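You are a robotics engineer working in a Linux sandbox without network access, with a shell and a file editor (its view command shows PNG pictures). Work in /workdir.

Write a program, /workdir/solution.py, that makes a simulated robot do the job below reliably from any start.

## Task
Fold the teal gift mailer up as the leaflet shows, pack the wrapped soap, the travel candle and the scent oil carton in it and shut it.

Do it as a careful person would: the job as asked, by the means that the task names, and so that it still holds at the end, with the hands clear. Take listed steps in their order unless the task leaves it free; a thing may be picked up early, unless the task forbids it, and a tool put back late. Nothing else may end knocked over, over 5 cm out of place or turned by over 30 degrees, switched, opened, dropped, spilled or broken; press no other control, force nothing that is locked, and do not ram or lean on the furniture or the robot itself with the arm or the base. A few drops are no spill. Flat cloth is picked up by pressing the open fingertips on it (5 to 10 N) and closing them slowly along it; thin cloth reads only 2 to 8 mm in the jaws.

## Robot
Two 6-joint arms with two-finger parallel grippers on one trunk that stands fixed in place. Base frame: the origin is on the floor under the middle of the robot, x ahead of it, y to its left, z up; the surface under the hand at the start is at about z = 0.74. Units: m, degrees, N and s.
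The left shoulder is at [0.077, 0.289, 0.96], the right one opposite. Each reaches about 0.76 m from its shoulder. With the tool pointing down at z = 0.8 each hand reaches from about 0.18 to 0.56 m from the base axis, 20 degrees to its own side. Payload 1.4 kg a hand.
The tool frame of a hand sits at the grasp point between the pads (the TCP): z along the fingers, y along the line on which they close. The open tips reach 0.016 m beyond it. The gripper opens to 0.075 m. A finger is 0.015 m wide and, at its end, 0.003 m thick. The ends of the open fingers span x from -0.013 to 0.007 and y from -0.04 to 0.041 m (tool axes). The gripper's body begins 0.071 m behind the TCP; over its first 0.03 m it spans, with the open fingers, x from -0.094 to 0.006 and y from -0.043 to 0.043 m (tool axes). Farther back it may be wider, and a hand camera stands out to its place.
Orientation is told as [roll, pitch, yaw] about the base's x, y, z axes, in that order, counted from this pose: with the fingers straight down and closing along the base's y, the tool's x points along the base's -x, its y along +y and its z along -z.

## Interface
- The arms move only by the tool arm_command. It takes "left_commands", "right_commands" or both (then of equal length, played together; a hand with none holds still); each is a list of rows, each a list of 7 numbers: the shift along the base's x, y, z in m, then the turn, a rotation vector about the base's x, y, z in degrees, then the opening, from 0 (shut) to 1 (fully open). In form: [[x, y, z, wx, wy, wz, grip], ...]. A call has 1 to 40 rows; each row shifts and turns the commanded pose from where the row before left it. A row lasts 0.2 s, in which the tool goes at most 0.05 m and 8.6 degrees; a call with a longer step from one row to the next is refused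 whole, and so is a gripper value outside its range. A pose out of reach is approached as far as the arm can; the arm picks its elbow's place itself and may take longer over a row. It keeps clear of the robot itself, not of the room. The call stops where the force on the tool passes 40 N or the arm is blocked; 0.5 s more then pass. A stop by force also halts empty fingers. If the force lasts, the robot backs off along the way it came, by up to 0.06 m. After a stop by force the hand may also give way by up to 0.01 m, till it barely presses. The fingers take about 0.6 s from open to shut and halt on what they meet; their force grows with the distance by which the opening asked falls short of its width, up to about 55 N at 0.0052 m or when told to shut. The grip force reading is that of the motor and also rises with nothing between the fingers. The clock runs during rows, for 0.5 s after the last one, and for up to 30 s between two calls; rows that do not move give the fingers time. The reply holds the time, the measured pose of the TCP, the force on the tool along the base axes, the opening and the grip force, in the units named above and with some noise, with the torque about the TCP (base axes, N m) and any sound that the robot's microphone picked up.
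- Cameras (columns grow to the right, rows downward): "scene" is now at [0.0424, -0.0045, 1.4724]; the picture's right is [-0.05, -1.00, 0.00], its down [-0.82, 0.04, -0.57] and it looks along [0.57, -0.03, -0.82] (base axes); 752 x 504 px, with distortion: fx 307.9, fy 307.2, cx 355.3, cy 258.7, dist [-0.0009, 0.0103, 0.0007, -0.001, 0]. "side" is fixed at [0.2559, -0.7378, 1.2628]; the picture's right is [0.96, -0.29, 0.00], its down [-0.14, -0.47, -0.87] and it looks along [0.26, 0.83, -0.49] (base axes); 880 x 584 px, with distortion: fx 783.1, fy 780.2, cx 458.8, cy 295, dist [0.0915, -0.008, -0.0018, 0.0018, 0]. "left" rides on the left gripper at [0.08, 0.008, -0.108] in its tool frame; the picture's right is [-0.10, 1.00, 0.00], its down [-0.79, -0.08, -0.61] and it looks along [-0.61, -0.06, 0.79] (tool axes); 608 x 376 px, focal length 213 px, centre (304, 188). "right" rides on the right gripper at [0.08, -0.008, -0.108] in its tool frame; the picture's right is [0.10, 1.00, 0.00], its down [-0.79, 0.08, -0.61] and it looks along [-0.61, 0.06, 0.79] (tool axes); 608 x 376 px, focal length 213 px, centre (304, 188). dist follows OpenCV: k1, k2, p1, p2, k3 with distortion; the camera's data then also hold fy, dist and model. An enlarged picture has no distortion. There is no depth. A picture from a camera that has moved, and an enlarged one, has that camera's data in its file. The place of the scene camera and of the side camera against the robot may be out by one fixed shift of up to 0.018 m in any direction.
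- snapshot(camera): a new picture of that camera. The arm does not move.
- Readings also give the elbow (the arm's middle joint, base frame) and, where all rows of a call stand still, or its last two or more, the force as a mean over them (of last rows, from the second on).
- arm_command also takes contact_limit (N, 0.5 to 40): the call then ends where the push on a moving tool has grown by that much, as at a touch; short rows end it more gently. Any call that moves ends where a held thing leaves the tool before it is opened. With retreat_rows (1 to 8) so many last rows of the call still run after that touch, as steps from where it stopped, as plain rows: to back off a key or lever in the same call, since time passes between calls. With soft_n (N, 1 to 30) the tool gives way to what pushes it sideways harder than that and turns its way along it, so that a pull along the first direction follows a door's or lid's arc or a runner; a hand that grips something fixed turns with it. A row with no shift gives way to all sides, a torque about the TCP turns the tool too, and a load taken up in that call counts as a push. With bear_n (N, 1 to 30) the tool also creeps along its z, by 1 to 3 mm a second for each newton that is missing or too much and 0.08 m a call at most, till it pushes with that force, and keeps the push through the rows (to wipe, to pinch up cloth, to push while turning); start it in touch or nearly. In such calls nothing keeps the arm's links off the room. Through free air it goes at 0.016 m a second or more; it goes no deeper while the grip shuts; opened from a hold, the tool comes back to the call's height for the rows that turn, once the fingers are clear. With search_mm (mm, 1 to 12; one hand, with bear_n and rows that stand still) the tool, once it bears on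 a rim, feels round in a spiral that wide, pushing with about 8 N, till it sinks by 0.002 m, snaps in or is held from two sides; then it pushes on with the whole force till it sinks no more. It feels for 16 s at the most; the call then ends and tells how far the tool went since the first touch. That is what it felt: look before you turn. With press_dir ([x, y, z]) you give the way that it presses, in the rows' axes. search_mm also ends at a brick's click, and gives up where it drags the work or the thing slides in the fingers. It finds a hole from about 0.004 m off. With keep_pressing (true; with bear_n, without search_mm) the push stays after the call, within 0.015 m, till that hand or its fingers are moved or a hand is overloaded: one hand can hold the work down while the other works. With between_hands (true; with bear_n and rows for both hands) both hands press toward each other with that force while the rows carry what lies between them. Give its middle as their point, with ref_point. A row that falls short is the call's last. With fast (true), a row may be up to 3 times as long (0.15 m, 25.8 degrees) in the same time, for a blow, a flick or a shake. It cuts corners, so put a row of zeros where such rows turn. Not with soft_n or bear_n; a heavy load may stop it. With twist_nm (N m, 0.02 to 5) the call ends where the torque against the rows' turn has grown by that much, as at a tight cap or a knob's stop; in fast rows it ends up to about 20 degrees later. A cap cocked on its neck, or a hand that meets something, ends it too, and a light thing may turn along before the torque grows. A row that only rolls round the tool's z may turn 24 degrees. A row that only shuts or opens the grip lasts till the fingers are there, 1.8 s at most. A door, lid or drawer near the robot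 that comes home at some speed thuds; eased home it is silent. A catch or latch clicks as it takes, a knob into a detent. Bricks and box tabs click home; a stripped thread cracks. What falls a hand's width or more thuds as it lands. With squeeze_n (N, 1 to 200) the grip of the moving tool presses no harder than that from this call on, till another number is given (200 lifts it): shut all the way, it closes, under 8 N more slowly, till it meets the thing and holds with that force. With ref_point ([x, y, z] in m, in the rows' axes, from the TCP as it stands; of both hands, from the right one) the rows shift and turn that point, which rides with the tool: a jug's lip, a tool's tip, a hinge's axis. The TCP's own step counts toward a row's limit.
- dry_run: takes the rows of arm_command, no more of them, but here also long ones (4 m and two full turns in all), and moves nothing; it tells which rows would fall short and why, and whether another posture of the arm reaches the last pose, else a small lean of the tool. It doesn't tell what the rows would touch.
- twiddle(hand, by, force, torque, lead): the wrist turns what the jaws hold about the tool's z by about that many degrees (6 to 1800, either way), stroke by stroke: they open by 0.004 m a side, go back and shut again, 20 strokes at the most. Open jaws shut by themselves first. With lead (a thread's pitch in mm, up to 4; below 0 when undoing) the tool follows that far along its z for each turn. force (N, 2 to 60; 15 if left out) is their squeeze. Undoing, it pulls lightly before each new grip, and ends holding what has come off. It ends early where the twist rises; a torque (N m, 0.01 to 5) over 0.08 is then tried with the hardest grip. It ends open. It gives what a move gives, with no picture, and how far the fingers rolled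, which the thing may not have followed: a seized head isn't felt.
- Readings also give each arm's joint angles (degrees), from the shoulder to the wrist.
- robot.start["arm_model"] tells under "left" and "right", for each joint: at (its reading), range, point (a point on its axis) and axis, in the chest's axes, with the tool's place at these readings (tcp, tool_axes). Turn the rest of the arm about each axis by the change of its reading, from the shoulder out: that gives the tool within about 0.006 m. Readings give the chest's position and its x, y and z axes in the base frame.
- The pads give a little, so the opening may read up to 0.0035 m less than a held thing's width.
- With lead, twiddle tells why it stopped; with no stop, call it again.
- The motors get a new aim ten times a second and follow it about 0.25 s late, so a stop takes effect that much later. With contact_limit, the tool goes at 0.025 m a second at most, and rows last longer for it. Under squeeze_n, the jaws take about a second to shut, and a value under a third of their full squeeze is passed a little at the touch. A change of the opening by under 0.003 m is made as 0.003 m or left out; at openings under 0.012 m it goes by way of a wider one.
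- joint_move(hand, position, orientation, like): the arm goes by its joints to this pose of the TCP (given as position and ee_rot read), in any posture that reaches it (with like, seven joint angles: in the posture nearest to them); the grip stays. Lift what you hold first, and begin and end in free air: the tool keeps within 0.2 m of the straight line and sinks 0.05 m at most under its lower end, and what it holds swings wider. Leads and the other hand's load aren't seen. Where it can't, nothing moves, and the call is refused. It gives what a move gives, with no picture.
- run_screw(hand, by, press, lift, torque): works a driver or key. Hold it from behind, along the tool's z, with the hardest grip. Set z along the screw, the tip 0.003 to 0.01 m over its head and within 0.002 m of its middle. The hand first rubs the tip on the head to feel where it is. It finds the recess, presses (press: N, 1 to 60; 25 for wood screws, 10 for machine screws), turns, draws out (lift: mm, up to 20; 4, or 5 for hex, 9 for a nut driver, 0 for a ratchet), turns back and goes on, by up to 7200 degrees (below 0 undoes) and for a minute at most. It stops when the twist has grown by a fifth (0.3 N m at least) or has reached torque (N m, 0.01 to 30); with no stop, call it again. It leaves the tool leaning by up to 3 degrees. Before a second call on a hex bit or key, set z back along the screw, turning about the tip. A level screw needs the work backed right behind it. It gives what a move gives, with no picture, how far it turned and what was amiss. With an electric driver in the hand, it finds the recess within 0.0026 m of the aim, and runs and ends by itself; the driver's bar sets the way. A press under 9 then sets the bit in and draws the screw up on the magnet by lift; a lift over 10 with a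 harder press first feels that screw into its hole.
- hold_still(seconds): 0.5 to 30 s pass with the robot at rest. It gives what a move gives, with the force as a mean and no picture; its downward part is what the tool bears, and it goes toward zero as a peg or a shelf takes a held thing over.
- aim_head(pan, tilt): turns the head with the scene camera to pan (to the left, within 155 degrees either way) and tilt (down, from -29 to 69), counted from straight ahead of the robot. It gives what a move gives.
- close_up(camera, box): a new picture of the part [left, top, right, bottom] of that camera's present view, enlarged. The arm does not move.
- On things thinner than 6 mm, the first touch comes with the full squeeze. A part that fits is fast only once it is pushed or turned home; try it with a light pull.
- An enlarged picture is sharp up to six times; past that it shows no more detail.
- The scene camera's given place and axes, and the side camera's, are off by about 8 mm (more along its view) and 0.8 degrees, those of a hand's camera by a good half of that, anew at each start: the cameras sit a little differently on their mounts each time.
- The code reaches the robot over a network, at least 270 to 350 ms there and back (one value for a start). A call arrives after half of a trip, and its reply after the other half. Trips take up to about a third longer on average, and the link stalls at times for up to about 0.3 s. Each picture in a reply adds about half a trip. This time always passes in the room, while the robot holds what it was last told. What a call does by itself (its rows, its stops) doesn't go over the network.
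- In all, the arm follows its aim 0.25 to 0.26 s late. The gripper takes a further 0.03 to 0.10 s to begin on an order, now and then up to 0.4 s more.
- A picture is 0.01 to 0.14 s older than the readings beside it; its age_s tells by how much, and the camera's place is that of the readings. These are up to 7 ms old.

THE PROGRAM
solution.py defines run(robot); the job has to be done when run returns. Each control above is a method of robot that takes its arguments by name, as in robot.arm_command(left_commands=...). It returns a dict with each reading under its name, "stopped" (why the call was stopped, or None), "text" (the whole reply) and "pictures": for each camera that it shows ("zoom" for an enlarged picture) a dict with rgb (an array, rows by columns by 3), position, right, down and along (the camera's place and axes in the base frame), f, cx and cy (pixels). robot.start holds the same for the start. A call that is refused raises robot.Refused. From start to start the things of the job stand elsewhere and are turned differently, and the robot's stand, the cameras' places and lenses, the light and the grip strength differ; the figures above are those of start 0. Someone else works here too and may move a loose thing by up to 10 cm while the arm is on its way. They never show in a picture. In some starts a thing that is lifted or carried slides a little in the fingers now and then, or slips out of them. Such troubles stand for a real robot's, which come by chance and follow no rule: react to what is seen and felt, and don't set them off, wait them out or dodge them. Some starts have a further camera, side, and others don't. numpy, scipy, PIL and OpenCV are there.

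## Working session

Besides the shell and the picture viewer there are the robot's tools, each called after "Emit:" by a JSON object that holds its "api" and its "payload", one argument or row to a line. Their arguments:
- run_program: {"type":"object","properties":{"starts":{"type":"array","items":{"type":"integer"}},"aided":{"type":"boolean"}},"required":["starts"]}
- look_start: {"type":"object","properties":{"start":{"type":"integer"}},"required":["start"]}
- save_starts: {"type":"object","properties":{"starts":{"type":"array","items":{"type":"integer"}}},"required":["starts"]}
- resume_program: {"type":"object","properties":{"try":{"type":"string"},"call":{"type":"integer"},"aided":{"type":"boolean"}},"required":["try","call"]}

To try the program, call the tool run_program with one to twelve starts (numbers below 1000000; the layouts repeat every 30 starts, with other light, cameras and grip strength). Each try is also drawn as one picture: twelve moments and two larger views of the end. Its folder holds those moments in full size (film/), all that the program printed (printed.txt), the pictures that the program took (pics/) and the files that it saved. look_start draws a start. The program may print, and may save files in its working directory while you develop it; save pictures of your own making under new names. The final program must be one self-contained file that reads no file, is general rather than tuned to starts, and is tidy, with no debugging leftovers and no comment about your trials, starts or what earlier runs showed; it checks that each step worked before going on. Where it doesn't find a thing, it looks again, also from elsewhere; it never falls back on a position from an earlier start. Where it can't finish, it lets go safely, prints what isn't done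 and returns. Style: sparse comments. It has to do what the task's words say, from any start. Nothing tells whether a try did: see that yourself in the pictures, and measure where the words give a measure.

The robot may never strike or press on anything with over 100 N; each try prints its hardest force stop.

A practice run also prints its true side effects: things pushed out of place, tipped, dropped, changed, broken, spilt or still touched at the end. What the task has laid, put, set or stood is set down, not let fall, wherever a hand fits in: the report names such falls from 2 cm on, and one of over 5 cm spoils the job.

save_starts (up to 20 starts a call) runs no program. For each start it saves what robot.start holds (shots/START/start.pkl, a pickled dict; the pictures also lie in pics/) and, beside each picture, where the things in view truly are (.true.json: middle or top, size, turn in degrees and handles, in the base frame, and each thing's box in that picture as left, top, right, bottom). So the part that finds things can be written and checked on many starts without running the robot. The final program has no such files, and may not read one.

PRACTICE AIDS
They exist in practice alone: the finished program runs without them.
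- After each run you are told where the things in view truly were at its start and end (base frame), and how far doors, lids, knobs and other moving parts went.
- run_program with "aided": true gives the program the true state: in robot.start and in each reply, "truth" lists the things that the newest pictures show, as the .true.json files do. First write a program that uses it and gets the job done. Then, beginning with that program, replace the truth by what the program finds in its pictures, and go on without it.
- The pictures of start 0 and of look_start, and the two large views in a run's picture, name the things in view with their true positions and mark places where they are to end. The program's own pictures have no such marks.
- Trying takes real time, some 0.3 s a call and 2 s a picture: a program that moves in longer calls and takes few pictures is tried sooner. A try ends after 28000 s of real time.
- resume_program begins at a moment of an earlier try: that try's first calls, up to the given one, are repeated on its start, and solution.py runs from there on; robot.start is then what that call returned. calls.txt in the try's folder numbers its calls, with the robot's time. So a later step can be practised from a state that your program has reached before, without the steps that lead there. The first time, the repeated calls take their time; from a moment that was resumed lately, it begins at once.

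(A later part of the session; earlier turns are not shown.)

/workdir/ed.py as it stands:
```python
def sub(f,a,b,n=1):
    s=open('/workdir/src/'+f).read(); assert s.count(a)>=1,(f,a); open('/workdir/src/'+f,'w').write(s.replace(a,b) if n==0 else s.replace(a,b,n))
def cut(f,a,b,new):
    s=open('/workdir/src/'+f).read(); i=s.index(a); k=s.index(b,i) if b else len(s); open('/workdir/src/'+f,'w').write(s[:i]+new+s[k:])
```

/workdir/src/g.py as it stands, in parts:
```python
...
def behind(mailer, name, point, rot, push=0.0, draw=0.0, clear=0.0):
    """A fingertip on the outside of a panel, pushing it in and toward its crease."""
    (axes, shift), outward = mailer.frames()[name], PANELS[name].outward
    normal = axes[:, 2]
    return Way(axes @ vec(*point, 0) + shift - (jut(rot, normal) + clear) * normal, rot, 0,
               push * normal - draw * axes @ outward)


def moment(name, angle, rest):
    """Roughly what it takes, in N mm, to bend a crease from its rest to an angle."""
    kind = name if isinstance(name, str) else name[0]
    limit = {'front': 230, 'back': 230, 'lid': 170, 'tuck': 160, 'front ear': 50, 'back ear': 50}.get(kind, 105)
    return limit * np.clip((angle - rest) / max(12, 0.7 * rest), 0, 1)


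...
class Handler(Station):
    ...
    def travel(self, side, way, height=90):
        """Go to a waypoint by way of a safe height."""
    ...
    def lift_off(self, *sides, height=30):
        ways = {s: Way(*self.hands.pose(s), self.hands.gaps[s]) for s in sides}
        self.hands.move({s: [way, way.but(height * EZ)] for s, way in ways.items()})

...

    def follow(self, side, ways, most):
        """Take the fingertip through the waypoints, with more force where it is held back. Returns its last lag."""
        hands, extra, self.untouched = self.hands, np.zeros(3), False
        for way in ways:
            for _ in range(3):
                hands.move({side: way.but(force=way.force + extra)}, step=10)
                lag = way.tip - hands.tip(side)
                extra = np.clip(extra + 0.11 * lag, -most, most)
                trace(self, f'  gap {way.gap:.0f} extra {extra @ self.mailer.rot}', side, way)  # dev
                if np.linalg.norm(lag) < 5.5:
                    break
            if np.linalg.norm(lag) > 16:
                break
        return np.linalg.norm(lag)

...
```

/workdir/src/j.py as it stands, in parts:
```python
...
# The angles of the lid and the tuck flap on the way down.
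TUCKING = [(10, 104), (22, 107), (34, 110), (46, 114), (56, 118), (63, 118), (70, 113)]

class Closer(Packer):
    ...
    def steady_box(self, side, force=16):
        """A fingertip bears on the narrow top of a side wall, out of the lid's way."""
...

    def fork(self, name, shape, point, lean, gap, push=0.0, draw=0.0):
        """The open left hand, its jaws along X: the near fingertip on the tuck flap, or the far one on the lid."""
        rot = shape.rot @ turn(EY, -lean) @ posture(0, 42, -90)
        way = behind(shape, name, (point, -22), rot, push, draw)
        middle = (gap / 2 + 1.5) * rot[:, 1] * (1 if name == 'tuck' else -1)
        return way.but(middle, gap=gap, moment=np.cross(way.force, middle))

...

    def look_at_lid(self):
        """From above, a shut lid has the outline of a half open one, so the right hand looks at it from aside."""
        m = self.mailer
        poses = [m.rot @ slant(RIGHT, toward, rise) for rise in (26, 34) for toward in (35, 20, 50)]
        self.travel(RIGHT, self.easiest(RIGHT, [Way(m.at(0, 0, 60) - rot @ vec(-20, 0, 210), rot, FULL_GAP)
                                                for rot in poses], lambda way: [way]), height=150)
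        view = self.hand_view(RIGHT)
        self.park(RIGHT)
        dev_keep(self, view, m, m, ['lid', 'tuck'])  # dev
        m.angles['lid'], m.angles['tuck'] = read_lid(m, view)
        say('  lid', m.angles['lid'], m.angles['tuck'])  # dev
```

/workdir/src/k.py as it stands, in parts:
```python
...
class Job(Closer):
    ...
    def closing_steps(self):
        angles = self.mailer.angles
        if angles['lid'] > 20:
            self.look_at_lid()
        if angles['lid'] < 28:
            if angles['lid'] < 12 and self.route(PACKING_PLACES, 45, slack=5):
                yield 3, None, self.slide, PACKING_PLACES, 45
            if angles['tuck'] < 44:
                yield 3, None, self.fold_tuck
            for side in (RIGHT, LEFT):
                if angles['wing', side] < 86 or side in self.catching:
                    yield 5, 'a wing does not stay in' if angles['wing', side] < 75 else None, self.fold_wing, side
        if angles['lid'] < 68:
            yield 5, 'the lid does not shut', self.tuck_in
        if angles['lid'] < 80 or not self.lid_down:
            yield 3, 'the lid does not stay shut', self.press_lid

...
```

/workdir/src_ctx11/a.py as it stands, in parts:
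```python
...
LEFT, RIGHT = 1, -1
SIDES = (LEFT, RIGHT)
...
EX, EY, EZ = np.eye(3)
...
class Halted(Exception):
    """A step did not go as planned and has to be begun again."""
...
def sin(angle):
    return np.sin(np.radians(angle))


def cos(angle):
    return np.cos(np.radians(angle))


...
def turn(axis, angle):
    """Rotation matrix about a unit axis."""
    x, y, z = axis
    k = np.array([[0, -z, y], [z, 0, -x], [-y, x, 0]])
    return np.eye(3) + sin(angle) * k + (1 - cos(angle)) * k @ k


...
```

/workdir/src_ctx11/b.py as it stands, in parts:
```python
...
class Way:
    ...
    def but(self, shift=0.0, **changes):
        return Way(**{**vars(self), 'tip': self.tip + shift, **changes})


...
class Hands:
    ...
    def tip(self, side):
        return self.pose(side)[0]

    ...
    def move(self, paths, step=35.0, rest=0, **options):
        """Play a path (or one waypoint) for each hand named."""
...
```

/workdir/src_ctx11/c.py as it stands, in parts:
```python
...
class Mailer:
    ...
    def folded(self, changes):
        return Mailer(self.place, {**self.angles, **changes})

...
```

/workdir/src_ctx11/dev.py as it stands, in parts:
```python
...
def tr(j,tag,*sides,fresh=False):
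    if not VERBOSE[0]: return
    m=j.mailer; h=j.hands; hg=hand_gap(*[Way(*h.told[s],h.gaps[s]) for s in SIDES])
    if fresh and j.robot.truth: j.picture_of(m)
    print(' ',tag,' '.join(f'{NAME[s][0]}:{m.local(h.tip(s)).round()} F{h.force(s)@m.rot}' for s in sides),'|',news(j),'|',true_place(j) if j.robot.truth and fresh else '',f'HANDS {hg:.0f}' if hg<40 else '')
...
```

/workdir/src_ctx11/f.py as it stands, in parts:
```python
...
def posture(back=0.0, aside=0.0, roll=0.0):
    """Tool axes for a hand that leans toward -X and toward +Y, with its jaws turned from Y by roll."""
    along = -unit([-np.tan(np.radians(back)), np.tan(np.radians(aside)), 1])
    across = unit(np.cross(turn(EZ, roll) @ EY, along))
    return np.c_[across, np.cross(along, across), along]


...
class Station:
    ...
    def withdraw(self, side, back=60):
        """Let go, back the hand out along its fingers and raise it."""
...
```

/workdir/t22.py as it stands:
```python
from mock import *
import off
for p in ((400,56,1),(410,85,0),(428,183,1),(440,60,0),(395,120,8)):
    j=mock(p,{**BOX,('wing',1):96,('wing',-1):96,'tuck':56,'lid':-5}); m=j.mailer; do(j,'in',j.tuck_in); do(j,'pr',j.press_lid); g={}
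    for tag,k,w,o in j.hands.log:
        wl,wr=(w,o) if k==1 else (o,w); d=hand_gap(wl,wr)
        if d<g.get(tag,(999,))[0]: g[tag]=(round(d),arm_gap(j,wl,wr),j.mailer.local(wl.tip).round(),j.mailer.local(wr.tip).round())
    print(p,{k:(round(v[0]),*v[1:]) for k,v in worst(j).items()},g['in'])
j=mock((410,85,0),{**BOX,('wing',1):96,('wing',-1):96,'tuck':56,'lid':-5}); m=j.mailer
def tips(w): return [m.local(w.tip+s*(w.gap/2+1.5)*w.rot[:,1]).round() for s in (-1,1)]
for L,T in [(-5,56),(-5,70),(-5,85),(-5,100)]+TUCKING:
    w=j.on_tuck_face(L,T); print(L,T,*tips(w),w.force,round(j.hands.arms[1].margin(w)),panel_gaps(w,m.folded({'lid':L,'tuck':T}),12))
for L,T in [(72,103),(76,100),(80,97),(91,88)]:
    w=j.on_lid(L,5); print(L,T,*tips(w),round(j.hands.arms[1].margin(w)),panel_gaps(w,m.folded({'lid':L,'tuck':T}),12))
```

Emit:
{"api": "resume_program", "payload": {
  "try": "063_start6",
  "call": 428,
  "aided": true
}}

```text
start 6: the program ran to its end; ended at 1163 s after 91 calls; force stops 0; side effects: none; picture: runs/074_start6/film.png
truly, at the start (base frame, m): teal gift mailer middle [0.383, 0.332, 0.741], turned -63.0 degrees; wrapped soap middle [0.345, -0.182, 0.759], turned -21.0 degrees; teal gift mailer inside top [0.387, 0.334, 0.743], turned -63.0 degrees; travel candle middle [0.384, -0.101, 0.761], turned -24.0 degrees; scent oil carton middle [0.412, -0.02, 0.761], turned -29.0 degrees; teal gift mailer front wall middle [0.311, 0.295, 0.741], turned to 0.0 degrees (shut 90.0, open 0.0); teal gift mailer right front ear middle [0.363, 0.194, 0.741], turned to -0.0 degrees (shut 90.0, open 0.0); teal gift mailer right outer wall middle [0.438, 0.224, 0.741], turned to -0.0 degrees (shut 90.0, open 0.0); teal gift mailer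 right wall top middle [0.452, 0.197, 0.741], turned to 0.0 degrees (shut 90.0, open 0.0); teal gift mailer back wall middle [0.456, 0.369, 0.741], turned to -0.0 degrees (shut 90.0, open 0.0); teal gift mailer left front ear middle [0.261, 0.397, 0.741], turned to -0.0 degrees (shut 90.0, open 0.0); teal gift mailer right back ear middle [0.506, 0.267, 0.741], turned to 0.0 degrees (shut 90.0, open 0.0); teal gift mailer right inner wall middle [0.466, 0.17, 0.741], turned to 0.0 degrees (shut 90.0, open 0.0); teal gift mailer left outer wall middle [0.329, 0.44, 0.741], turned to -0.0 degrees (shut 90.0, open 0.0); teal gift mailer left wall top middle [0.315, 0.467, 0.741], turned to 0.0 degrees (shut 90.0, open 0.0); teal gift mailer left back ear middle [0.404, 0.469, 0.741], turned to 0.0 degrees (shut 90.0, open 0.0)
truly, at the end (base frame, m): teal gift mailer middle [0.429, 0.182, 0.741], turned -89.0 degrees; wrapped soap middle [0.426, 0.14, 0.753], turned 2.0 degrees; teal gift mailer inside top [0.433, 0.182, 0.743], turned -89.0 degrees; travel candle middle [0.441, 0.196, 0.755], turned -55.0 degrees; scent oil carton middle [0.424, 0.237, 0.755], turned 3.0 degrees; teal gift mailer left front ear middle [0.397, 0.272, 0.768], turned to 89.5 degrees (shut 90.0, open 0.0); teal gift mailer left wall top middle [0.427, 0.272, 0.797], turned to 85.8 degrees (shut 90.0, open 0.0); teal gift mailer left lid wing middle [0.445, 0.261, 0.839], turned to 98.5 degrees (shut 90.0, open 0.0); teal gift mailer left outer wall middle [0.427, 0.276, 0.769], turned to 89.5 degrees (shut 90.0, open 0.0); teal gift mailer left inner wall middle [0.427, 0.268, 0.77], turned to 93.5 degrees (shut 90.0, open 0.0); teal gift mailer tuck flap middle [0.423, 0.182, 0.898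], turned to 59.8 degrees (shut 90.0, open 0.0); teal gift mailer front wall middle [0.375, 0.181, 0.769], turned to 89.7 degrees (shut 90.0, open 0.0); teal gift mailer lid middle [0.465, 0.183, 0.846], turned to 21.2 degrees (shut 90.0, open 0.0); teal gift mailer back wall middle [0.483, 0.183, 0.769], turned to 89.3 degrees (shut 90.0, open 0.0); teal gift mailer right lid wing middle [0.447, 0.104, 0.84], turned to 100.6 degrees (shut 90.0, open 0.0); gift goods board middle [0.381, -0.102, 0.744], turned -24.0 degrees
truly, parts that move: teal gift mailer front wall turns from 90 (shut) to 0 (open) degrees: 0 at the start, 0 to 89.7 on the way, 89.7 at the end; teal gift mailer right front ear turns from 90 (shut) to 0 (open) degrees: -0 at the start, -0 to 89.5 on the way, 89.5 at the end; teal gift mailer right outer wall turns from 90 (shut) to 0 (open) degrees: -0 at the start, -0 to 89.5 on the way, 89.5 at the end; teal gift mailer right wall top turns from 90 (shut) to 0 (open) degrees: 0 at the start, 0 to 83.8 on the way, 83.8 at the end; teal gift mailer back wall turns from 90 (shut) to 0 (open) degrees: -0 at the start, -0 to 90.5 on the way, 89.3 at the end; teal gift mailer left front ear turns from 90 (shut) to 0 (open) degrees: -0 at the start, -0 to 90 on the way, 89.5 at the end; teal gift mailer right back ear turns from 90 (shut) to 0 (open) degrees: 0 at the start, 0 to 89.5 on the way, 89.5 at the end; teal gift mailer right inner wall turns from 90 (shut) to 0 (open) degrees: 0 at the start, 0 to 95.5 on the way, 95.4 at the end
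 -2.3] lag [-31.3   0.6 -29. ] l:[ 49. -23. 178.] F[ 4.4 -1.1 -7.1] | back=86 lid=14 tuck=102 | [428. 183.   1.] 
    gap 52 extra [3.  0.2 0.5] lag [32.1 -0.8 25.4] l:[-14. -21. 124.] F[ 3.7  1.5 -4. ] | back=90 lid=55 tuck=84 | [428. 183.   1.] 
    gap 52 extra [3. 0. 2.] lag [20.8 -1.6 14.1] l:[ -3. -20. 135.] F[ 7.4 -0.3 -3.7] | back=87 lid=50 tuck=95 | [428. 183.   1.] 
   HALTED the lid does not go down
  look 464 [418.7 200.1   1.1] 0.73/200 lid=32 tuck=59 | off [-9.3 18.1  0.1] lid 32!=28 Lto 80!=86 Lin 100!=94
  lid 28.0 63.2
== fold_wing-1 call 468 t=1070
  landed -2.7 l:[-11.  87.  64.] F[ 1.6 -0.8 -3.4] | back=90 lid=28 tuck=60 Lou=90 |  
  landed -1.3 l:[-11.  89.  64.] F[ 1.1 -0.4 -2.8] |  |  
  bearing l:[-10.  86.  65.] F[  0.1   0.7 -17. ] |  |  
    gap 0 extra [-0.1  0.  -0.2] lag [-0.7  0.1 -2.1] r:[  4. -68.  91.] F[ 0.9  1.7 -0.6] | lid=25 Rwi=128 | [428. 182.   1.] 
    gap 0 extra [-0.1 -0.1 -0.6] lag [ 0.1 -1.2 -3.1] r:[ 13. -55.  98.] F[ 1.4  1.8 -0.6] | lid=20 Rwi=147 | [428. 182.   1.] 
    gap 0 extra [-0.1  0.  -0.7] lag [-0.6  1.3 -0.8] r:[ 26. -52. 101.] F[ 2.3  1.9 -0.8] | lid=16 Rwi=161 | [428. 182.   1.] 
    gap 0 extra [-0.4  0.3 -0.7] lag [-2.2  2.4 -0.1] r:[ 37. -50. 103.] F[ 1.7  0.4 -0.3] | lid=12 Rwi=172 | [428. 182.   1.] 
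  peak r:[ 37. -50. 103.] F[ 1.7  0.4 -0.3] l:[-10.  87.  65.] F[  0.3   0.4 -17.3] |  | [428. 182.   1.] 
  look 489 [419.1 199.7   1.1] 0.68/218 lid=23 Rwi=99 | off [-9.9 17.7  0.1] Lto 80!=86 Lin 100!=94
  lid 26.4 61.2
== fold_wing1 call 493 t=1115
  landed 1.1 r:[-11. -89.  62.] F[ 0.7  1.  -1.5] | back=89 lid=22 Lou=90 Rwi=101 |  
  bearing r:[-11. -85.  63.] F[ -0.5  -1.  -15.5] |  |  
    gap 0 extra [ 0.  -0.   0.2] lag [ 0.  -0.4  1.5] l:[-0. 84. 85.] F[-0.9 -0.2 -0.4] | Lwi=101 | [429. 182.   1.] 
    gap 0 extra [-0.   0.2  0.1] lag [-0.1  2.6 -0.8] l:[ 4. 66. 91.] F[-1.5  0.5  0.3] | Lwi=124 | [429. 182.   1.] 
    gap 0 extra [-0.1  0.5 -0. ] lag [-0.6  2.5 -1. ] l:[15. 54. 97.] F[-0.7  0.6  0.8] | Lwi=146 | [429. 182.   1.] 
    gap 0 extra [-0.3  0.5 -0.2] lag [-2.3 -0.2 -1.8] l:[ 29.  51. 102.] F[0.3 0.3 0.3] | lid=14 Lwi=161 | [429. 182.   1.] 
    gap 0 extra [-0.5  0.3 -0.2] lag [-1.7 -2.1  0.5] l:[ 38.  49. 103.] F[0.6 0.5 0.3] | lid=11 Lwi=172 | [429. 182.   1.] 
  peak l:[ 38.  49. 103.] F[0.6 0.5 0.3] r:[-11. -85.  63.] F[ -0.5  -1.1 -15.5] |  | [429. 182.   1.] 
  look 515 [419.3 199.7   0.9] 0.69/225 Lwi=98 | off [-9.7 17.7 -0.1] Lto 80!=86 Lin 100!=94
  lid 22.7 60.0
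```

```bash
cd /workdir && head -n 16 runs/074_start6/printed.txt | cut -c1-150
```

```text
  look 429 [418.6 200.7   1.5] 0.74/259 front=88 back=88 lid=-4 tuck=53 Lfrea=90 Lbaea=90 Lou=90 Lto=80 Lin=100 Lwi=90 Rfrea=90 Rbaea=90 Rou=90 Rto=80
== tuck_in1 call 429 t=0
  landed 1.4 r:[-11. -89.  62.] F[ 0.5  0.7 -1.4] | front=90 back=89 lid=-6 tuck=54 Lfrea=90 Lbaea=90 Lou=90 Lto=86 Lin=94 Lwi=91 Rfrea=90 Rbaea=90 Ro
  bearing r:[-12. -86.  62.] F[ -0.8  -1.4 -20.3] |  |  
    gap 56 extra [-0.5  0.   0. ] lag [-4.9  0.   0.3] l:[ 75. -22. 184.] F[ 0.2  0.1 -1.9] | lid=-3 tuck=74 | [428. 183.   1.] 
    gap 56 extra [-1.3  0.1 -0.4] lag [-6.5  0.5 -4.3] l:[ 73. -23. 182.] F[ 0.4 -0.2 -4.6] | lid=-2 tuck=85 | [428. 183.   1.] 
    gap 56 extra [-1.4  0.2 -0.7] lag [-1.5  1.7 -2.3] l:[ 68. -24. 180.] F[ 0.2  0.  -5. ] | lid=1 tuck=87 | [428. 183.   1.] 
    gap 56 extra [-1.5  0.3 -1.5] lag [-0.9  0.8 -7.4] l:[ 65. -23. 177.] F[ 1.2 -0.7 -7.5] | lid=2 tuck=98 | [428. 183.   1.] 
    gap 56 extra [-1.4  0.4 -2.2] lag [ 1.5  1.  -6.3] l:[ 63. -23. 176.] F[ 1.4 -0.7 -8.2] | back=90 lid=3 tuck=99 | [428. 183.   1.] 
    gap 56 extra [-1.1  0.5 -2.9] lag [ 2.1  0.7 -6.1] l:[ 62. -23. 176.] F[ 1.6 -0.6 -9.1] | tuck=101 | [428. 183.   1.] 
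    gap 54 extra [3.  0.5 0. ] lag [42.2 -0.7 26.2] l:[ -4. -21. 135.] F[ 3.1  1.3 -5.3] | lid=46 tuck=85 | [428. 183.   1.] 
    gap 54 extra [3.  0.3 1. ] lag [21.8 -1.9  8.7] l:[ 16. -20. 152.] F[ 7.5 -0.9 -6.6] | back=87 lid=35 tuck=97 | [428. 183.   1.] 
    gap 54 extra [3.  0.2 0.8] lag [ 9.2 -1.6 -1. ] l:[ 29. -20. 162.] F[ 6.9 -1.6 -6.6] | lid=26 tuck=100 | [428. 183.   1.] 
    gap 52 extra [-0.4  0.2 -2.3] lag [-31.3   0.6 -29. ] l:[ 49. -23. 178.] F[ 4.4 -1.1 -7.1] | back=86 lid=14 tuck=102 | [428. 183.   1.] 
    gap 52 extra [3.  0.2 0.5] lag [32.1 -0.8 25.4] l:[-14. -21. 124.] F[ 3.7  1.5 -4. ] | back=90 lid=55 tuck=84 | [428. 183.   1.] 
    gap 52 extra [3. 0. 2.] lag [20.8 -1.6 14.1] l:[ -3. -20. 135.] F[ 7.4 -0.3 -3.7] | back=87 lid=50 tuck=95 | [428. 183.   1.] 
```

```bash
cd /workdir && python3 - <<'E'
from ed import *
sub('g.py',"def follow(self, side, ways, most):","def follow(self, side, ways, most, gain=0.11):")
sub('g.py',"extra + 0.11 * lag","extra + gain * lag")
cut('j.py',"    def fork(self, name","    def look_at_lid(",'''    def fork(self, name, lid, tuck, point, lean, gap, push=0.0, draw=0.0):
        """The left hand with its jaws along X: the near fingertip on the tuck flap, or the far one on the lid."""
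        m = self.mailer
        rot = m.rot @ turn(EY, -lean) @ posture(0, 42, -90)
        way = behind(m.folded({'back': 90, 'lid': lid, 'tuck': tuck}), name, (point, -22), rot, push, draw)
        middle = (gap / 2 + 1.5) * rot[:, 1] * (1 if name == 'tuck' else -1)
        return way.but(middle, gap=gap, moment=np.cross(way.force, middle))

    def crease_lid(self, peak=80):
        """Bend the lid well down with the tuck flap still outside. It comes back half way, and is pliant from then on."""
        m, rest = self.mailer, self.mailer.angles['lid']
        self.steady_box(RIGHT, 21)

        def at(lid, rest=rest):
            return self.fork('lid', lid, 0, 190, 6, 0, moment('lid', lid, rest) / 72)

        self.travel(LEFT, at(rest - 16), height=200)
        if self.follow(LEFT, [at(lid) for lid in np.arange(peak, rest + 4, -14)[::-1]], 3, 0.07) > 16:
            self.catching = SIDES
            raise Halted('the lid does not go down')
        self.hands.move({LEFT: [at(lid, 45) for lid in (65, 50, 35, 25)] + [at(25).but(70 * EZ, force=0 * EZ)]}, step=15)
        self.withdraw(RIGHT)
        m.angles['lid'] = 43

    def on_tuck_face(self, lid, tuck):
        """A fingertip bends the tuck flap in and draws the lid down by it."""
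        angles, reach = self.mailer.angles, 35
        push = moment('tuck', tuck, angles['tuck']) / reach
        pull = (moment('lid', lid, angles['lid']) - push * (104 * cos(tuck) + reach)) / (104 * sin(tuck))
        return self.fork('tuck', lid, tuck, 212.3 + reach, np.interp(tuck, (60, 110), (20, 33)),
                         np.interp(lid + tuck, (110, 170, 183), (62, 48, 44)), push, -pull)

    def on_lid(self, lid, force=0.0):
        return self.fork('lid', lid, 0, 178, np.interp(lid, (71, 77), (24, 6)), np.interp(lid, (71, 77), (43, 64)), force)

    def press_home(self):
        m, hands = self.mailer, self.hands
        hands.move({LEFT: [self.on_lid(91, force) for force in (8, 13, 18)]}, step=8, rest=1)
        tr(self, f'pressed {hands.tip(LEFT)[2] - self.on_lid(91).tip[2]:.1f}', LEFT, RIGHT, fresh=True)  # dev
        self.lid_down = hands.tip(LEFT)[2] < self.on_lid(84).tip[2]
        self.lift_off(LEFT, height=70)
        m.angles.update(lid=90, tuck=88)

    def tuck_in(self):
        """Bring the lid down with the tuck flap bent in, so that it passes inside the front wall."""
        m, first, rest = self.mailer, self.mailer.angles['lid'] + self.mailer.angles['back'] - 90, self.mailer.angles['tuck']
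        self.steady_box(RIGHT, 21)
        start = self.on_tuck_face(first, rest).but(force=0 * EZ)
        self.travel(LEFT, start.but(14 * EZ), height=170)
        steps = [(min(first + 4, 48), tuck) for tuck in np.arange(118, rest + 4, -14)[::-1]]
        if self.follow(LEFT, [self.on_tuck_face(*step) for step in steps + TUCKING], 3, 0.06) > 16:
            raise Halted('the tuck flap does not follow')
        for lid, force in ((71, 4), (74, 5), (77, 6)):
            self.hands.move({LEFT: self.on_lid(lid, force)}, step=6, rest=1)
            tr(self, f'over {lid}', LEFT, RIGHT, fresh=True)  # dev
        self.press_home()
        self.withdraw(RIGHT)

    def press_lid(self):
        self.travel(LEFT, self.on_lid(80).but(35 * EZ), height=150)
        self.press_home()

''')
sub('j.py',"[(10, 104), (22, 107), (34, 110), (46, 114), (56, 118), (63, 118), (70, 113)]","[(53, 120), (59, 120), (65, 118), (70, 113)]")
sub('k.py',"""        if angles['lid'] < 68:
""","""            yield 4, None, self.crease_lid
        if angles['lid'] < 68:
""")
E
sed -i "s/do(j,'in',j.tuck_in)/do(j,'cr',j.crease_lid); do(j,'in',j.tuck_in)/; s/\[(-5,56),(-5,70),(-5,85),(-5,100)\]/[(42,56),(46,76),(46,90),(46,104),(46,118)]/; s/^j=mock((410,85,0),{\*\*BOX,('wing',1):96,('wing',-1):96,'tuck':56,'lid':-5})/j=mock((410,85,0),{**BOX,('wing',1):96,('wing',-1):96,'tuck':56,'lid':43})/" t22.py; python3 t22.py;  sh r.sh 063_start6 tuck_in1 "VERBOSE[0]=3; TRIES[0]=2" "j.work(j.closing_steps)"
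```

```text
(400, 56, 1) {'cr': (5, -1, [-12, -90, 60]), 'in': (5, -1, [-12, -90, 60]), 'pr': (21, 1, [-143, 407, 180])} (46, '104(4.9,4.9)/66/46', array([-49., -22.,  57.]), array([-12., -90.,  60.]))
(410, 85, 0) {'cr': (8, -1, [-12, -90, 60]), 'in': (8, -1, [-12, -90, 60]), 'pr': (21, 1, [-160, 375, 180])} (46, '104(4.9,4.9)/66/46', array([-49., -22.,  57.]), array([-12., -90.,  60.]))
(428, 183, 1) {'cr': (16, 1, [-173, 260, 200]), 'in': (20, -1, [-12, -90, 60]), 'pr': (21, 1, [-173, 280, 180])} (46, '104(4.9,4.9)/66/46', array([-49., -22.,  57.]), array([-12., -90.,  60.]))
(440, 60, 0) {'cr': (16, 1, [-190, 380, 200]), 'in': (21, 1, [-190, 400, 180]), 'pr': (21, 1, [-190, 400, 180])} (46, '104(4.9,4.9)/66/46', array([-49., -22.,  57.]), array([-12., -90.,  60.]))
(395, 120, 8) {'cr': (14, -1, [-12, -90, 60]), 'in': (14, -1, [-12, -90, 60]), 'pr': (21, 1, [-96, 357, 180])} (46, '104(4.9,4.9)/66/46', array([-49., -22.,  57.]), array([-12., -90.,  60.]))
42 56 [-51. -22. 134.] [ 10. -22. 156.] [ 0.  0. -0.] 45 {'tuck': (0.0, 2)}
46 76 [-53. -22. 114.] [  4. -22. 140.] [ 2.3  0.  -1.3] 38 {'tuck': (0.0, 2)}
46 90 [-49. -22. 107.] [  3. -22. 134.] [ 3.7  0.  -1.9] 35 {'tuck': (0.0, 0)}
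46 104 [-43. -22. 100.] [  5. -22. 129.] [ 4.1  0.  -2. ] 32 {'lid': (10.2, 0), 'tuck': (0.2, 0)}
46 118 [-35. -22.  96.] [  9. -22. 124.] [ 4.2  0.  -2.1] 32 {'lid': (9.8, 0), 'tuck': (2.1, 2)}
53 120 [-37. -22.  84.] [  5. -22. 111.] [ 4.4  0.  -2. ] 30 {'lid': (6.9, 3), 'tuck': (0.6, 0)}
59 120 [-40. -22.  74.] [  1. -22. 101.] [ 4.5  0.  -1.9] 29 {'lid': (2.4, 0), 'tuck': (2.1, 2)}
65 118 [-42. -22.  64.] [ -3. -22.  90.] [ 4.7  0.  -1.8] 28 {'lid': (0.0, 0), 'tuck': (1.9, 2)}
70 113 [-46. -22.  56.] [ -6. -22.  82.] [ 4.7  0.  -1.6] 27 {'front': (4.4, 15), 'lid': (0.0, 0), 'tuck': (1.6, 2)}
72 103 [-56. -22.  64.] [-10. -22.  82.] 33 {'front': (2.6, 0), 'lid': (0.0, 2), 'tuck': (7.4, 2)}
76 100 [-75. -22.  68.] [-12. -22.  78.] 41 {'lid': (0.0, 0)}
80 97 [-80. -22.  66.] [-13. -22.  73.] 43 {'lid': (0.0, 0)}
91 88 [-82. -22.  53.] [-15. -22.  60.] 42 {'lid': (0.0, 2)}
built
```

Emit:
{"api": "resume_program", "payload": {
  "try": "063_start6",
  "call": 428,
  "aided": true
}}

```text
start 6: the program ran to its end; ended at 1076 s after 32 calls; force stops 0; side effects: none; picture: runs/075_start6/film.png
truly, at the start (base frame, m): teal gift mailer middle [0.383, 0.332, 0.741], turned -63.0 degrees; wrapped soap middle [0.345, -0.182, 0.759], turned -21.0 degrees; teal gift mailer inside top [0.387, 0.334, 0.743], turned -63.0 degrees; travel candle middle [0.384, -0.101, 0.761], turned -24.0 degrees; scent oil carton middle [0.412, -0.02, 0.761], turned -29.0 degrees; teal gift mailer front wall middle [0.311, 0.295, 0.741], turned to 0.0 degrees (shut 90.0, open 0.0); teal gift mailer right front ear middle [0.363, 0.194, 0.741], turned to -0.0 degrees (shut 90.0, open 0.0); teal gift mailer right outer wall middle [0.438, 0.224, 0.741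], turned to -0.0 degrees (shut 90.0, open 0.0); teal gift mailer right wall top middle [0.452, 0.197, 0.741], turned to 0.0 degrees (shut 90.0, open 0.0); teal gift mailer back wall middle [0.456, 0.369, 0.741], turned to -0.0 degrees (shut 90.0, open 0.0); teal gift mailer left front ear middle [0.261, 0.397, 0.741], turned to -0.0 degrees (shut 90.0, open 0.0); teal gift mailer right back ear middle [0.506, 0.267, 0.741], turned to 0.0 degrees (shut 90.0, open 0.0); teal gift mailer right inner wall middle [0.466, 0.17, 0.741], turned to 0.0 degrees (shut 90.0, open 0.0); teal gift mailer left outer wall middle [0.329, 0.44, 0.741], turned to -0.0 degrees (shut 90.0, open 0.0); teal gift mailer left wall top middle [0.315, 0.467, 0.741], turned to 0.0 degrees (shut 90.0, open 0.0); teal gift mailer left back ear middle [0.404, 0.469, 0.741], turned to 0.0 degrees (shut 90.0, open 0.0)
truly, at the end (base frame, m): teal gift mailer middle [0.429, 0.181, 0.741], turned -89.0 degrees; wrapped soap middle [0.426, 0.139, 0.753], turned 2.0 degrees; teal gift mailer inside top [0.433, 0.181, 0.743], turned -89.0 degrees; travel candle middle [0.441, 0.195, 0.755], turned -55.0 degrees; scent oil carton middle [0.424, 0.236, 0.755], turned 3.0 degrees; teal gift mailer left front ear middle [0.397, 0.271, 0.768], turned to 89.5 degrees (shut 90.0, open 0.0); teal gift mailer left wall top middle [0.427, 0.271, 0.797], turned to 85.7 degrees (shut 90.0, open 0.0); teal gift mailer left outer wall middle [0.427, 0.275, 0.769], turned to 89.5 degrees (shut 90.0, open 0.0); teal gift mailer left lid wing middle [0.472, 0.264, 0.853], turned to 90.8 degrees (shut 90.0, open 0.0); teal gift mailer left inner wall middle [0.427, 0.267, 0.77], turned to 93.5 degrees (shut 90.0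, open 0.0); teal gift mailer front wall middle [0.375, 0.18, 0.769], turned to 89.7 degrees (shut 90.0, open 0.0); teal gift mailer tuck flap middle [0.485, 0.182, 0.916], turned to 56.5 degrees (shut 90.0, open 0.0); teal gift mailer lid middle [0.493, 0.182, 0.848], turned to -10.1 degrees (shut 90.0, open 0.0); teal gift mailer back wall middle [0.483, 0.182, 0.769], turned to 89.4 degrees (shut 90.0, open 0.0); gift goods board middle [0.381, -0.102, 0.744], turned -24.0 degrees; teal gift mailer right lid wing middle [0.475, 0.102, 0.853], turned to 97.1 degrees (shut 90.0, open 0.0)
truly, parts that move: teal gift mailer front wall turns from 90 (shut) to 0 (open) degrees: 0 at the start, 0 to 89.7 on the way, 89.7 at the end; teal gift mailer right front ear turns from 90 (shut) to 0 (open) degrees: -0 at the start, -0 to 89.5 on the way, 89.5 at the end; teal gift mailer right outer wall turns from 90 (shut) to 0 (open) degrees: -0 at the start, -0 to 89.5 on the way, 89.5 at the end; teal gift mailer right wall top turns from 90 (shut) to 0 (open) degrees: 0 at the start, 0 to 83.7 on the way, 83.7 at the end; teal gift mailer back wall turns from 90 (shut) to 0 (open) degrees: -0 at the start, -0 to 89.4 on the way, 89.4 at the end; teal gift mailer left front ear turns from 90 (shut) to 0 (open) degrees: -0 at the start, -0 to 90 on the way, 89.5 at the end; teal gift mailer right back ear turns from 90 (shut) to 0 (open) degrees: 0 at the start, 0 to 89.5 on the way, 89.5 at the end; teal gift mailer right inner wall turns from 90 (shut) to 0 (open) degrees: 0 at the start, 0 to 95.5 on the way, 95.5 at the end
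  look 429 [418.6 200.7   1.5] 0.74/259 front=88 back=88 lid=-4 tuck=53 Lfrea=90 Lbaea=90 Lou=90 Lto=80 Lin=100 Lwi=90 Rfrea=90 Rbaea=90 Rou=90 Rto=80 Rin=100 Rwi=96 | off [-9.4 17.7  0.5] Lto 80!=86 Lin 100!=94
== crease_lid1 call 429 t=0
  landed 1.1 r:[-11. -89.  62.] F[ 0.6  0.8 -1.4] | front=90 back=89 lid=-6 tuck=54 Lfrea=90 Lbaea=90 Lou=90 Lto=86 Lin=94 Lwi=91 Rfrea=90 Rbaea=90 Rou=90 Rto=84 Rin=96 Rwi=97 |  
  bearing r:[-12. -87.  62.] F[ -0.8  -1.4 -20.4] |  |  
   confirm 1743.4
   HALTED the mailer has moved
  look 440 [418.  199.    0.9] 0.79/228 lid=-8 tuck=41 | off [-9.  18.  -0.1] Lto 80!=86 Lin 100!=94
== fold_tuck1 call 440 t=1035
  landed -1.9 l:[-11.  88.  64.] F[ 1.7 -1.1 -3.6] | lid=-10 tuck=43 Lou=90 |  
  bearing l:[-10.  88.  65.] F[  0.6  -0.3 -18.1] |  |  
  astride 2.3 r:[ 71. -27. 167.] F[-0.3 -0.5  1. ] l:[-10.  87.  65.] F[  0.6  -0.2 -18. ] |  | [428. 181.   1.] 
  tuck 2.3 r:[ 97. -28. 149.] F[ 1.9 -0.2  0.9] | back=86 lid=-23 tuck=109 | [428. 181.   1.] 
  look 460 [419.3 198.8   1.2] 0.76/245 tuck=57 | off [-9.7 17.8  0.2] Lto 80!=86 Lin 100!=94
```

```bash
cd /workdir && head -n 32 runs/075_start6/printed.txt | cut -c1-150
```

```text
  look 429 [418.6 200.7   1.5] 0.74/259 front=88 back=88 lid=-4 tuck=53 Lfrea=90 Lbaea=90 Lou=90 Lto=80 Lin=100 Lwi=90 Rfrea=90 Rbaea=90 Rou=90 Rto=80
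== crease_lid1 call 429 t=0
  landed 1.1 r:[-11. -89.  62.] F[ 0.6  0.8 -1.4] | front=90 back=89 lid=-6 tuck=54 Lfrea=90 Lbaea=90 Lou=90 Lto=86 Lin=94 Lwi=91 Rfrea=90 Rbaea=90 Ro
  bearing r:[-12. -87.  62.] F[ -0.8  -1.4 -20.4] |  |  
   confirm 1743.4
   HALTED the mailer has moved
  look 440 [418.  199.    0.9] 0.79/228 lid=-8 tuck=41 | off [-9.  18.  -0.1] Lto 80!=86 Lin 100!=94
== fold_tuck1 call 440 t=1035
  landed -1.9 l:[-11.  88.  64.] F[ 1.7 -1.1 -3.6] | lid=-10 tuck=43 Lou=90 |  
  bearing l:[-10.  88.  65.] F[  0.6  -0.3 -18.1] |  |  
  astride 2.3 r:[ 71. -27. 167.] F[-0.3 -0.5  1. ] l:[-10.  87.  65.] F[  0.6  -0.2 -18. ] |  | [428. 181.   1.] 
  tuck 2.3 r:[ 97. -28. 149.] F[ 1.9 -0.2  0.9] | back=86 lid=-23 tuck=109 | [428. 181.   1.] 
  look 460 [419.3 198.8   1.2] 0.76/245 tuck=57 | off [-9.7 17.8  0.2] Lto 80!=86 Lin 100!=94
```

```bash
cd /workdir && python3 - <<'E'
from ed import *
sub('j.py',"        self.travel(LEFT, at(rest - 16), height=200)\n","        self.travel(LEFT, at(rest - 16).but(m.way(0, 150, 0)), height=130)\n        self.hands.move({LEFT: at(rest - 16)}, step=20)\n")
E
python3 t22.py | head -5 | cut -c1-130;  sh r.sh 063_start6 tuck_in1 "VERBOSE[0]=3; TRIES[0]=2" "j.work(j.closing_steps)"
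```

```text
(400, 56, 1) {'cr': (5, -1, [-12, -90, 60]), 'in': (5, -1, [-12, -90, 60]), 'pr': (21, 1, [-143, 407, 180])} (46, '104(4.9,4.9)/66
(410, 85, 0) {'cr': (8, -1, [-12, -90, 60]), 'in': (8, -1, [-12, -90, 60]), 'pr': (21, 1, [-160, 375, 180])} (46, '104(4.9,4.9)/66
(428, 183, 1) {'cr': (9, 1, [86, 128, 130]), 'in': (20, -1, [-12, -90, 60]), 'pr': (21, 1, [-173, 280, 180])} (46, '104(4.9,4.9)/6
(440, 60, 0) {'cr': (21, -1, [-190, -500, 180]), 'in': (21, 1, [-190, 400, 180]), 'pr': (21, 1, [-190, 400, 180])} (46, '104(4.9,4
(395, 120, 8) {'cr': (14, -1, [-12, -90, 60]), 'in': (14, -1, [-12, -90, 60]), 'pr': (21, 1, [-96, 357, 180])} (46, '104(4.9,4.9)/
built
```

Emit:
{"api": "resume_program", "payload": {
  "try": "063_start6",
  "call": 428,
  "aided": true
}}

```text
start 6: the program ran to its end; ended at 1126 s after 77 calls; force stops 0; side effects: none; picture: runs/076_start6/film.png
truly, at the start (base frame, m): teal gift mailer middle [0.383, 0.332, 0.741], turned -63.0 degrees; wrapped soap middle [0.345, -0.182, 0.759], turned -21.0 degrees; teal gift mailer inside top [0.387, 0.334, 0.743], turned -63.0 degrees; travel candle middle [0.384, -0.101, 0.761], turned -24.0 degrees; scent oil carton middle [0.412, -0.02, 0.761], turned -29.0 degrees; teal gift mailer front wall middle [0.311, 0.295, 0.741], turned to 0.0 degrees (shut 90.0, open 0.0); teal gift mailer right front ear middle [0.363, 0.194, 0.741], turned to -0.0 degrees (shut 90.0, open 0.0); teal gift mailer right outer wall middle [0.438, 0.224, 0.741], turned to -0.0 degrees (shut 90.0, open 0.0); teal gift mailer right wall top middle [0.452, 0.197, 0.741], turned to 0.0 degrees (shut 90.0, open 0.0); teal gift mailer back wall middle [0.456, 0.369, 0.741], turned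 to -0.0 degrees (shut 90.0, open 0.0); teal gift mailer left front ear middle [0.261, 0.397, 0.741], turned to -0.0 degrees (shut 90.0, open 0.0); teal gift mailer right back ear middle [0.506, 0.267, 0.741], turned to 0.0 degrees (shut 90.0, open 0.0); teal gift mailer right inner wall middle [0.466, 0.17, 0.741], turned to 0.0 degrees (shut 90.0, open 0.0); teal gift mailer left outer wall middle [0.329, 0.44, 0.741], turned to -0.0 degrees (shut 90.0, open 0.0); teal gift mailer left wall top middle [0.315, 0.467, 0.741], turned to 0.0 degrees (shut 90.0, open 0.0); teal gift mailer left back ear middle [0.404, 0.469, 0.741], turned to 0.0 degrees (shut 90.0, open 0.0)
truly, at the end (base frame, m): teal gift mailer middle [0.428, 0.178, 0.741], turned -91.0 degrees; wrapped soap middle [0.423, 0.136, 0.753], turned 1.0 degrees; teal gift mailer inside top [0.432, 0.178, 0.743], turned -91.0 degrees; travel candle middle [0.44, 0.192, 0.755], turned -57.0 degrees; scent oil carton middle [0.424, 0.233, 0.755], turned 1.0 degrees; teal gift mailer left lid wing middle [0.43, 0.26, 0.818], turned to 90.9 degrees (shut 90.0, open 0.0); teal gift mailer left front ear middle [0.399, 0.269, 0.768], turned to 89.5 degrees (shut 90.0, open 0.0); teal gift mailer left wall top middle [0.429, 0.268, 0.797], turned to 85.6 degrees (shut 90.0, open 0.0); teal gift mailer left outer wall middle [0.429, 0.271, 0.769], turned to 89.5 degrees (shut 90.0, open 0.0); teal gift mailer left inner wall middle [0.429, 0.264, 0.77], turned to 93.7 degrees (shut 90.0, open 0.0); teal gift mailer tuck flap middle [0.381, 0.179, 0.863], turned to 55.1 degrees (shut 90.0, open 0.0); teal gift mailer front wall middle [0.373, 0.179, 0.769], turned to 89.7 degrees (shut 90.0, open 0.0); teal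 gift mailer lid middle [0.443, 0.178, 0.832], turned to 45.9 degrees (shut 90.0, open 0.0); teal gift mailer back wall middle [0.481, 0.177, 0.769], turned to 90.9 degrees (shut 90.0, open 0.0); teal gift mailer right lid wing middle [0.427, 0.098, 0.819], turned to 97.1 degrees (shut 90.0, open 0.0); gift goods board middle [0.381, -0.102, 0.744], turned -24.0 degrees
truly, parts that move: teal gift mailer front wall turns from 90 (shut) to 0 (open) degrees: 0 at the start, 0 to 89.7 on the way, 89.7 at the end; teal gift mailer right front ear turns from 90 (shut) to 0 (open) degrees: -0 at the start, -0 to 89.5 on the way, 89.5 at the end; teal gift mailer right outer wall turns from 90 (shut) to 0 (open) degrees: -0 at the start, -0 to 89.6 on the way, 89.5 at the end; teal gift mailer right wall top turns from 90 (shut) to 0 (open) degrees: 0 at the start, 0 to 85.8 on the way, 85.8 at the end; teal gift mailer back wall turns from 90 (shut) to 0 (open) degrees: -0 at the start, -0 to 91.4 on the way, 90.9 at the end; teal gift mailer left front ear turns from 90 (shut) to 0 (open) degrees: -0 at the start, -0 to 89.5 on the way, 89.5 at the end; teal gift mailer right back ear turns from 90 (shut) to 0 (open) degrees: 0 at the start, 0 to 89.5 on the way, 89.5 at the end; teal gift mailer right inner wall turns from 90 (shut) to 0 (open) degrees: 0 at the start, 0 to 95.5 on the way, 93.4 at the end
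  0.7  0. ] | lid=38 | [428. 183.   1.] 
    gap 0 extra [-0.9  0.6  1. ] lag [ 5.  -0.5  4.7] l:[-13. -22. 105.] F[-2.4  0.9  0.4] | lid=60 | [428. 183.   1.] 
    gap 0 extra [-0.3  0.5  1.4] lag [ 8.5 -0.4  5.3] l:[-17. -22. 104.] F[-1.6  0.8  0.7] |  | [428. 183.   1.] 
    gap 0 extra [0.2 0.6 1.7] lag [7.1 0.4 4.5] l:[-16. -22. 105.] F[-1.2  0.9  0.9] |  | [428. 183.   1.] 
    gap 0 extra [-0.2  0.7  1.6] lag [-5.2  1.7 -1.1] l:[-14. -24.  95.] F[-1.2  1.   0.1] | lid=66 | [428. 183.   1.] 
    gap 0 extra [-0.3  0.7  1.6] lag [-1.5  0.8  0.5] l:[-18. -23.  93.] F[-1.3  1.   0.1] | lid=68 | [428. 183.   1.] 
    gap 0 extra [-0.6  0.8  1.4] lag [-4.3  1.3 -3.8] l:[-22. -23.  79.] F[-0.5  0.3 -1.6] | lid=80 | [428. 183.   1.] 
    gap 0 extra [-0.8  0.9  1.3] lag [-3.7  1.4 -1.6] l:[-23. -23.  77.] F[-1.4  1.1 -0.6] | lid=81 | [428. 183.   1.] 
  look 468 [418.2 198.4   0.6] 0.62/156 lid=51 tuck=48 Lwi=69 | off [-8.8 17.4  0.6] lid 51!=46 tuck 48!=54 Lto 80!=86 Lin 100!=94 Lwi 69!=91
  lid 48.4 55.9
== tuck_in1 call 472 t=1070
  landed 1.2 r:[-11. -89.  62.] F[ 0.4  0.7 -1.3] | lid=46 |  
  bearing r:[-12. -86.  61.] F[ -1.   -1.8 -20. ] |  |  
   confirm 113.5
    gap 62 extra [ 0. -0. -0.] lag [ 0.  -0.2 -0.3] l:[-27. -22. 130.] F[ 1.5 -0.5 -0.6] | lid=51 tuck=62 | [427. 181.   0.] 
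    gap 59 extra [ 0.  -0.1  0.1] lag [ 0.5 -1.1  2.5] l:[-27. -21. 120.] F[ 2.6  0.1 -0.3] | lid=54 tuck=78 | [427. 181.   0.] 
    gap 55 extra [-0.2 -0.   0. ] lag [-3.2  0.6 -1.5] l:[-21. -23. 118.] F[ 3.5  0.2 -0.3] | lid=68 tuck=57 | [427. 181.   0.] 
    gap 52 extra [ 0.2 -0.   0.3] lag [5.6 0.4 3.9] l:[-26. -22. 107.] F[ 5.4 -0.4 -1.4] | lid=74 | [428. 181.   0.] 
    gap 52 extra [0.5 0.  0.5] lag [5.6 0.4 4.2] l:[-26. -22. 107.] F[ 5.4 -0.1 -0.9] |  | [428. 181.   0.] 
    gap 52 extra [0.7 0.  0.7] lag [2.6 0.3 2.3] l:[-23. -22. 109.] F[ 5.   0.2 -0.4] | back=88 tuck=55 Rto=85 | [428. 181.   0.] 
    gap 49 extra [-0.9 -0.  -0.5] lag [-26.   -0.5 -19.8] l:[ 12. -21. 126.] F[-0.2  1.5  1.6] | back=90 lid=54 Rto=86 | [429. 180.   0.] 
    gap 49 extra [-2.2 -0.2 -1.3] lag [-22.5  -3.7 -12.9] l:[  8. -18. 119.] F[-3.   1.8  2. ] | back=91 lid=59 | [429. 180.   0.] 
    gap 49 extra [-3.  -0.5 -1.6] lag [-14.9  -4.6  -5.7] l:[  1. -17. 112.] F[-2.9  1.1  1.3] | lid=66 | [429. 180.   0.] 
   HALTED the tuck flap does not follow
  look 501 [418.1 195.5  -0.8] 0.53/145  | off [-9.9 17.5  0.2] lid 51!=46 tuck 49!=55 Lto 80!=86 Lin 100!=94 Lwi 68!=91
  lid 47.8 56.9
```

```bash
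cd /workdir && head -n 32 runs/076_start6/printed.txt | cut -c1-150
```

```text
  look 429 [418.6 200.7   1.5] 0.74/259 front=88 back=88 lid=-4 tuck=53 Lfrea=90 Lbaea=90 Lou=90 Lto=80 Lin=100 Lwi=90 Rfrea=90 Rbaea=90 Rou=90 Rto=80
== crease_lid1 call 429 t=0
  landed 1.4 r:[-11. -89.  62.] F[ 0.5  0.7 -1.4] | front=90 back=89 lid=-6 tuck=54 Lfrea=90 Lbaea=90 Lou=90 Lto=86 Lin=94 Lwi=91 Rfrea=90 Rbaea=90 Ro
  bearing r:[-12. -86.  62.] F[ -0.9  -1.6 -20.2] |  |  
    gap 0 extra [0.3 0.1 0.4] lag [4.1 1.4 6.2] l:[ 37. -23. 130.] F[-1.9  0.7  1.2] | back=91 lid=17 | [428. 183.   1.] 
    gap 0 extra [0.6 0.2 0.8] lag [4.1 1.4 5.5] l:[ 37. -23. 131.] F[-1.4  0.6  1.5] |  | [428. 183.   1.] 
    gap 0 extra [0.8 0.3 1.1] lag [2.7 1.6 4. ] l:[ 39. -24. 132.] F[-1.6  0.8  1.7] | lid=16 | [428. 183.   1.] 
    gap 0 extra [0.4 0.4 1.2] lag [-5.2  1.5  1.1] l:[ 28. -24. 130.] F[-2.2  1.1  1.3] | lid=22 | [428. 183.   1.] 
    gap 0 extra [-0.6  0.5  0.8] lag [-14.2   1.5  -5.6] l:[ 20. -24. 128.] F[-3.2  0.8 -0. ] | lid=27 | [428. 183.   1.] 
    gap 0 extra [-1.1  0.6  0.6] lag [-7.7  1.3 -2.3] l:[ 14. -23. 125.] F[-3.6  1.   0.1] | lid=32 | [428. 183.   1.] 
    gap 0 extra [-1.3  0.6  0.7] lag [-1.8 -0.   0.7] l:[  8. -22. 122.] F[-3.4  0.7  0. ] | lid=38 | [428. 183.   1.] 
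    gap 0 extra [-0.9  0.6  1. ] lag [ 5.  -0.5  4.7] l:[-13. -22. 105.] F[-2.4  0.9  0.4] | lid=60 | [428. 183.   1.] 
    gap 0 extra [-0.3  0.5  1.4] lag [ 8.5 -0.4  5.3] l:[-17. -22. 104.] F[-1.6  0.8  0.7] |  | [428. 183.   1.] 
    gap 0 extra [0.2 0.6 1.7] lag [7.1 0.4 4.5] l:[-16. -22. 105.] F[-1.2  0.9  0.9] |  | [428. 183.   1.] 
    gap 0 extra [-0.2  0.7  1.6] lag [-5.2  1.7 -1.1] l:[-14. -24.  95.] F[-1.2  1.   0.1] | lid=66 | [428. 183.   1.] 
    gap 0 extra [-0.3  0.7  1.6] lag [-1.5  0.8  0.5] l:[-18. -23.  93.] F[-1.3  1.   0.1] | lid=68 | [428. 183.   1.] 
    gap 0 extra [-0.6  0.8  1.4] lag [-4.3  1.3 -3.8] l:[-22. -23.  79.] F[-0.5  0.3 -1.6] | lid=80 | [428. 183.   1.] 
    gap 0 extra [-0.8  0.9  1.3] lag [-3.7  1.4 -1.6] l:[-23. -23.  77.] F[-1.4  1.1 -0.6] | lid=81 | [428. 183.   1.] 
  look 468 [418.2 198.4   0.6] 0.62/156 lid=51 tuck=48 Lwi=69 | off [-8.8 17.4  0.6] lid 51!=46 tuck 48!=54 Lto 80!=86 Lin 100!=94 Lwi 69!=91
  lid 48.4 55.9
== tuck_in1 call 472 t=1070
  landed 1.2 r:[-11. -89.  62.] F[ 0.4  0.7 -1.3] | lid=46 |  
  bearing r:[-12. -86.  61.] F[ -1.   -1.8 -20. ] |  |  
   confirm 113.5
    gap 62 extra [ 0. -0. -0.] lag [ 0.  -0.2 -0.3] l:[-27. -22. 130.] F[ 1.5 -0.5 -0.6] | lid=51 tuck=62 | [427. 181.   0.] 
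    gap 59 extra [ 0.  -0.1  0.1] lag [ 0.5 -1.1  2.5] l:[-27. -21. 120.] F[ 2.6  0.1 -0.3] | lid=54 tuck=78 | [427. 181.   0.] 
    gap 55 extra [-0.2 -0.   0. ] lag [-3.2  0.6 -1.5] l:[-21. -23. 118.] F[ 3.5  0.2 -0.3] | lid=68 tuck=57 | [427. 181.   0.] 
    gap 52 extra [ 0.2 -0.   0.3] lag [5.6 0.4 3.9] l:[-26. -22. 107.] F[ 5.4 -0.4 -1.4] | lid=74 | [428. 181.   0.] 
    gap 52 extra [0.5 0.  0.5] lag [5.6 0.4 4.2] l:[-26. -22. 107.] F[ 5.4 -0.1 -0.9] |  | [428. 181.   0.] 
    gap 52 extra [0.7 0.  0.7] lag [2.6 0.3 2.3] l:[-23. -22. 109.] F[ 5.   0.2 -0.4] | back=88 tuck=55 Rto=85 | [428. 181.   0.] 
    gap 49 extra [-0.9 -0.  -0.5] lag [-26.   -0.5 -19.8] l:[ 12. -21. 126.] F[-0.2  1.5  1.6] | back=90 lid=54 Rto=86 | [429. 180.   0.] 
    gap 49 extra [-2.2 -0.2 -1.3] lag [-22.5  -3.7 -12.9] l:[  8. -18. 119.] F[-3.   1.8  2. ] | back=91 lid=59 | [429. 180.   0.] 
```

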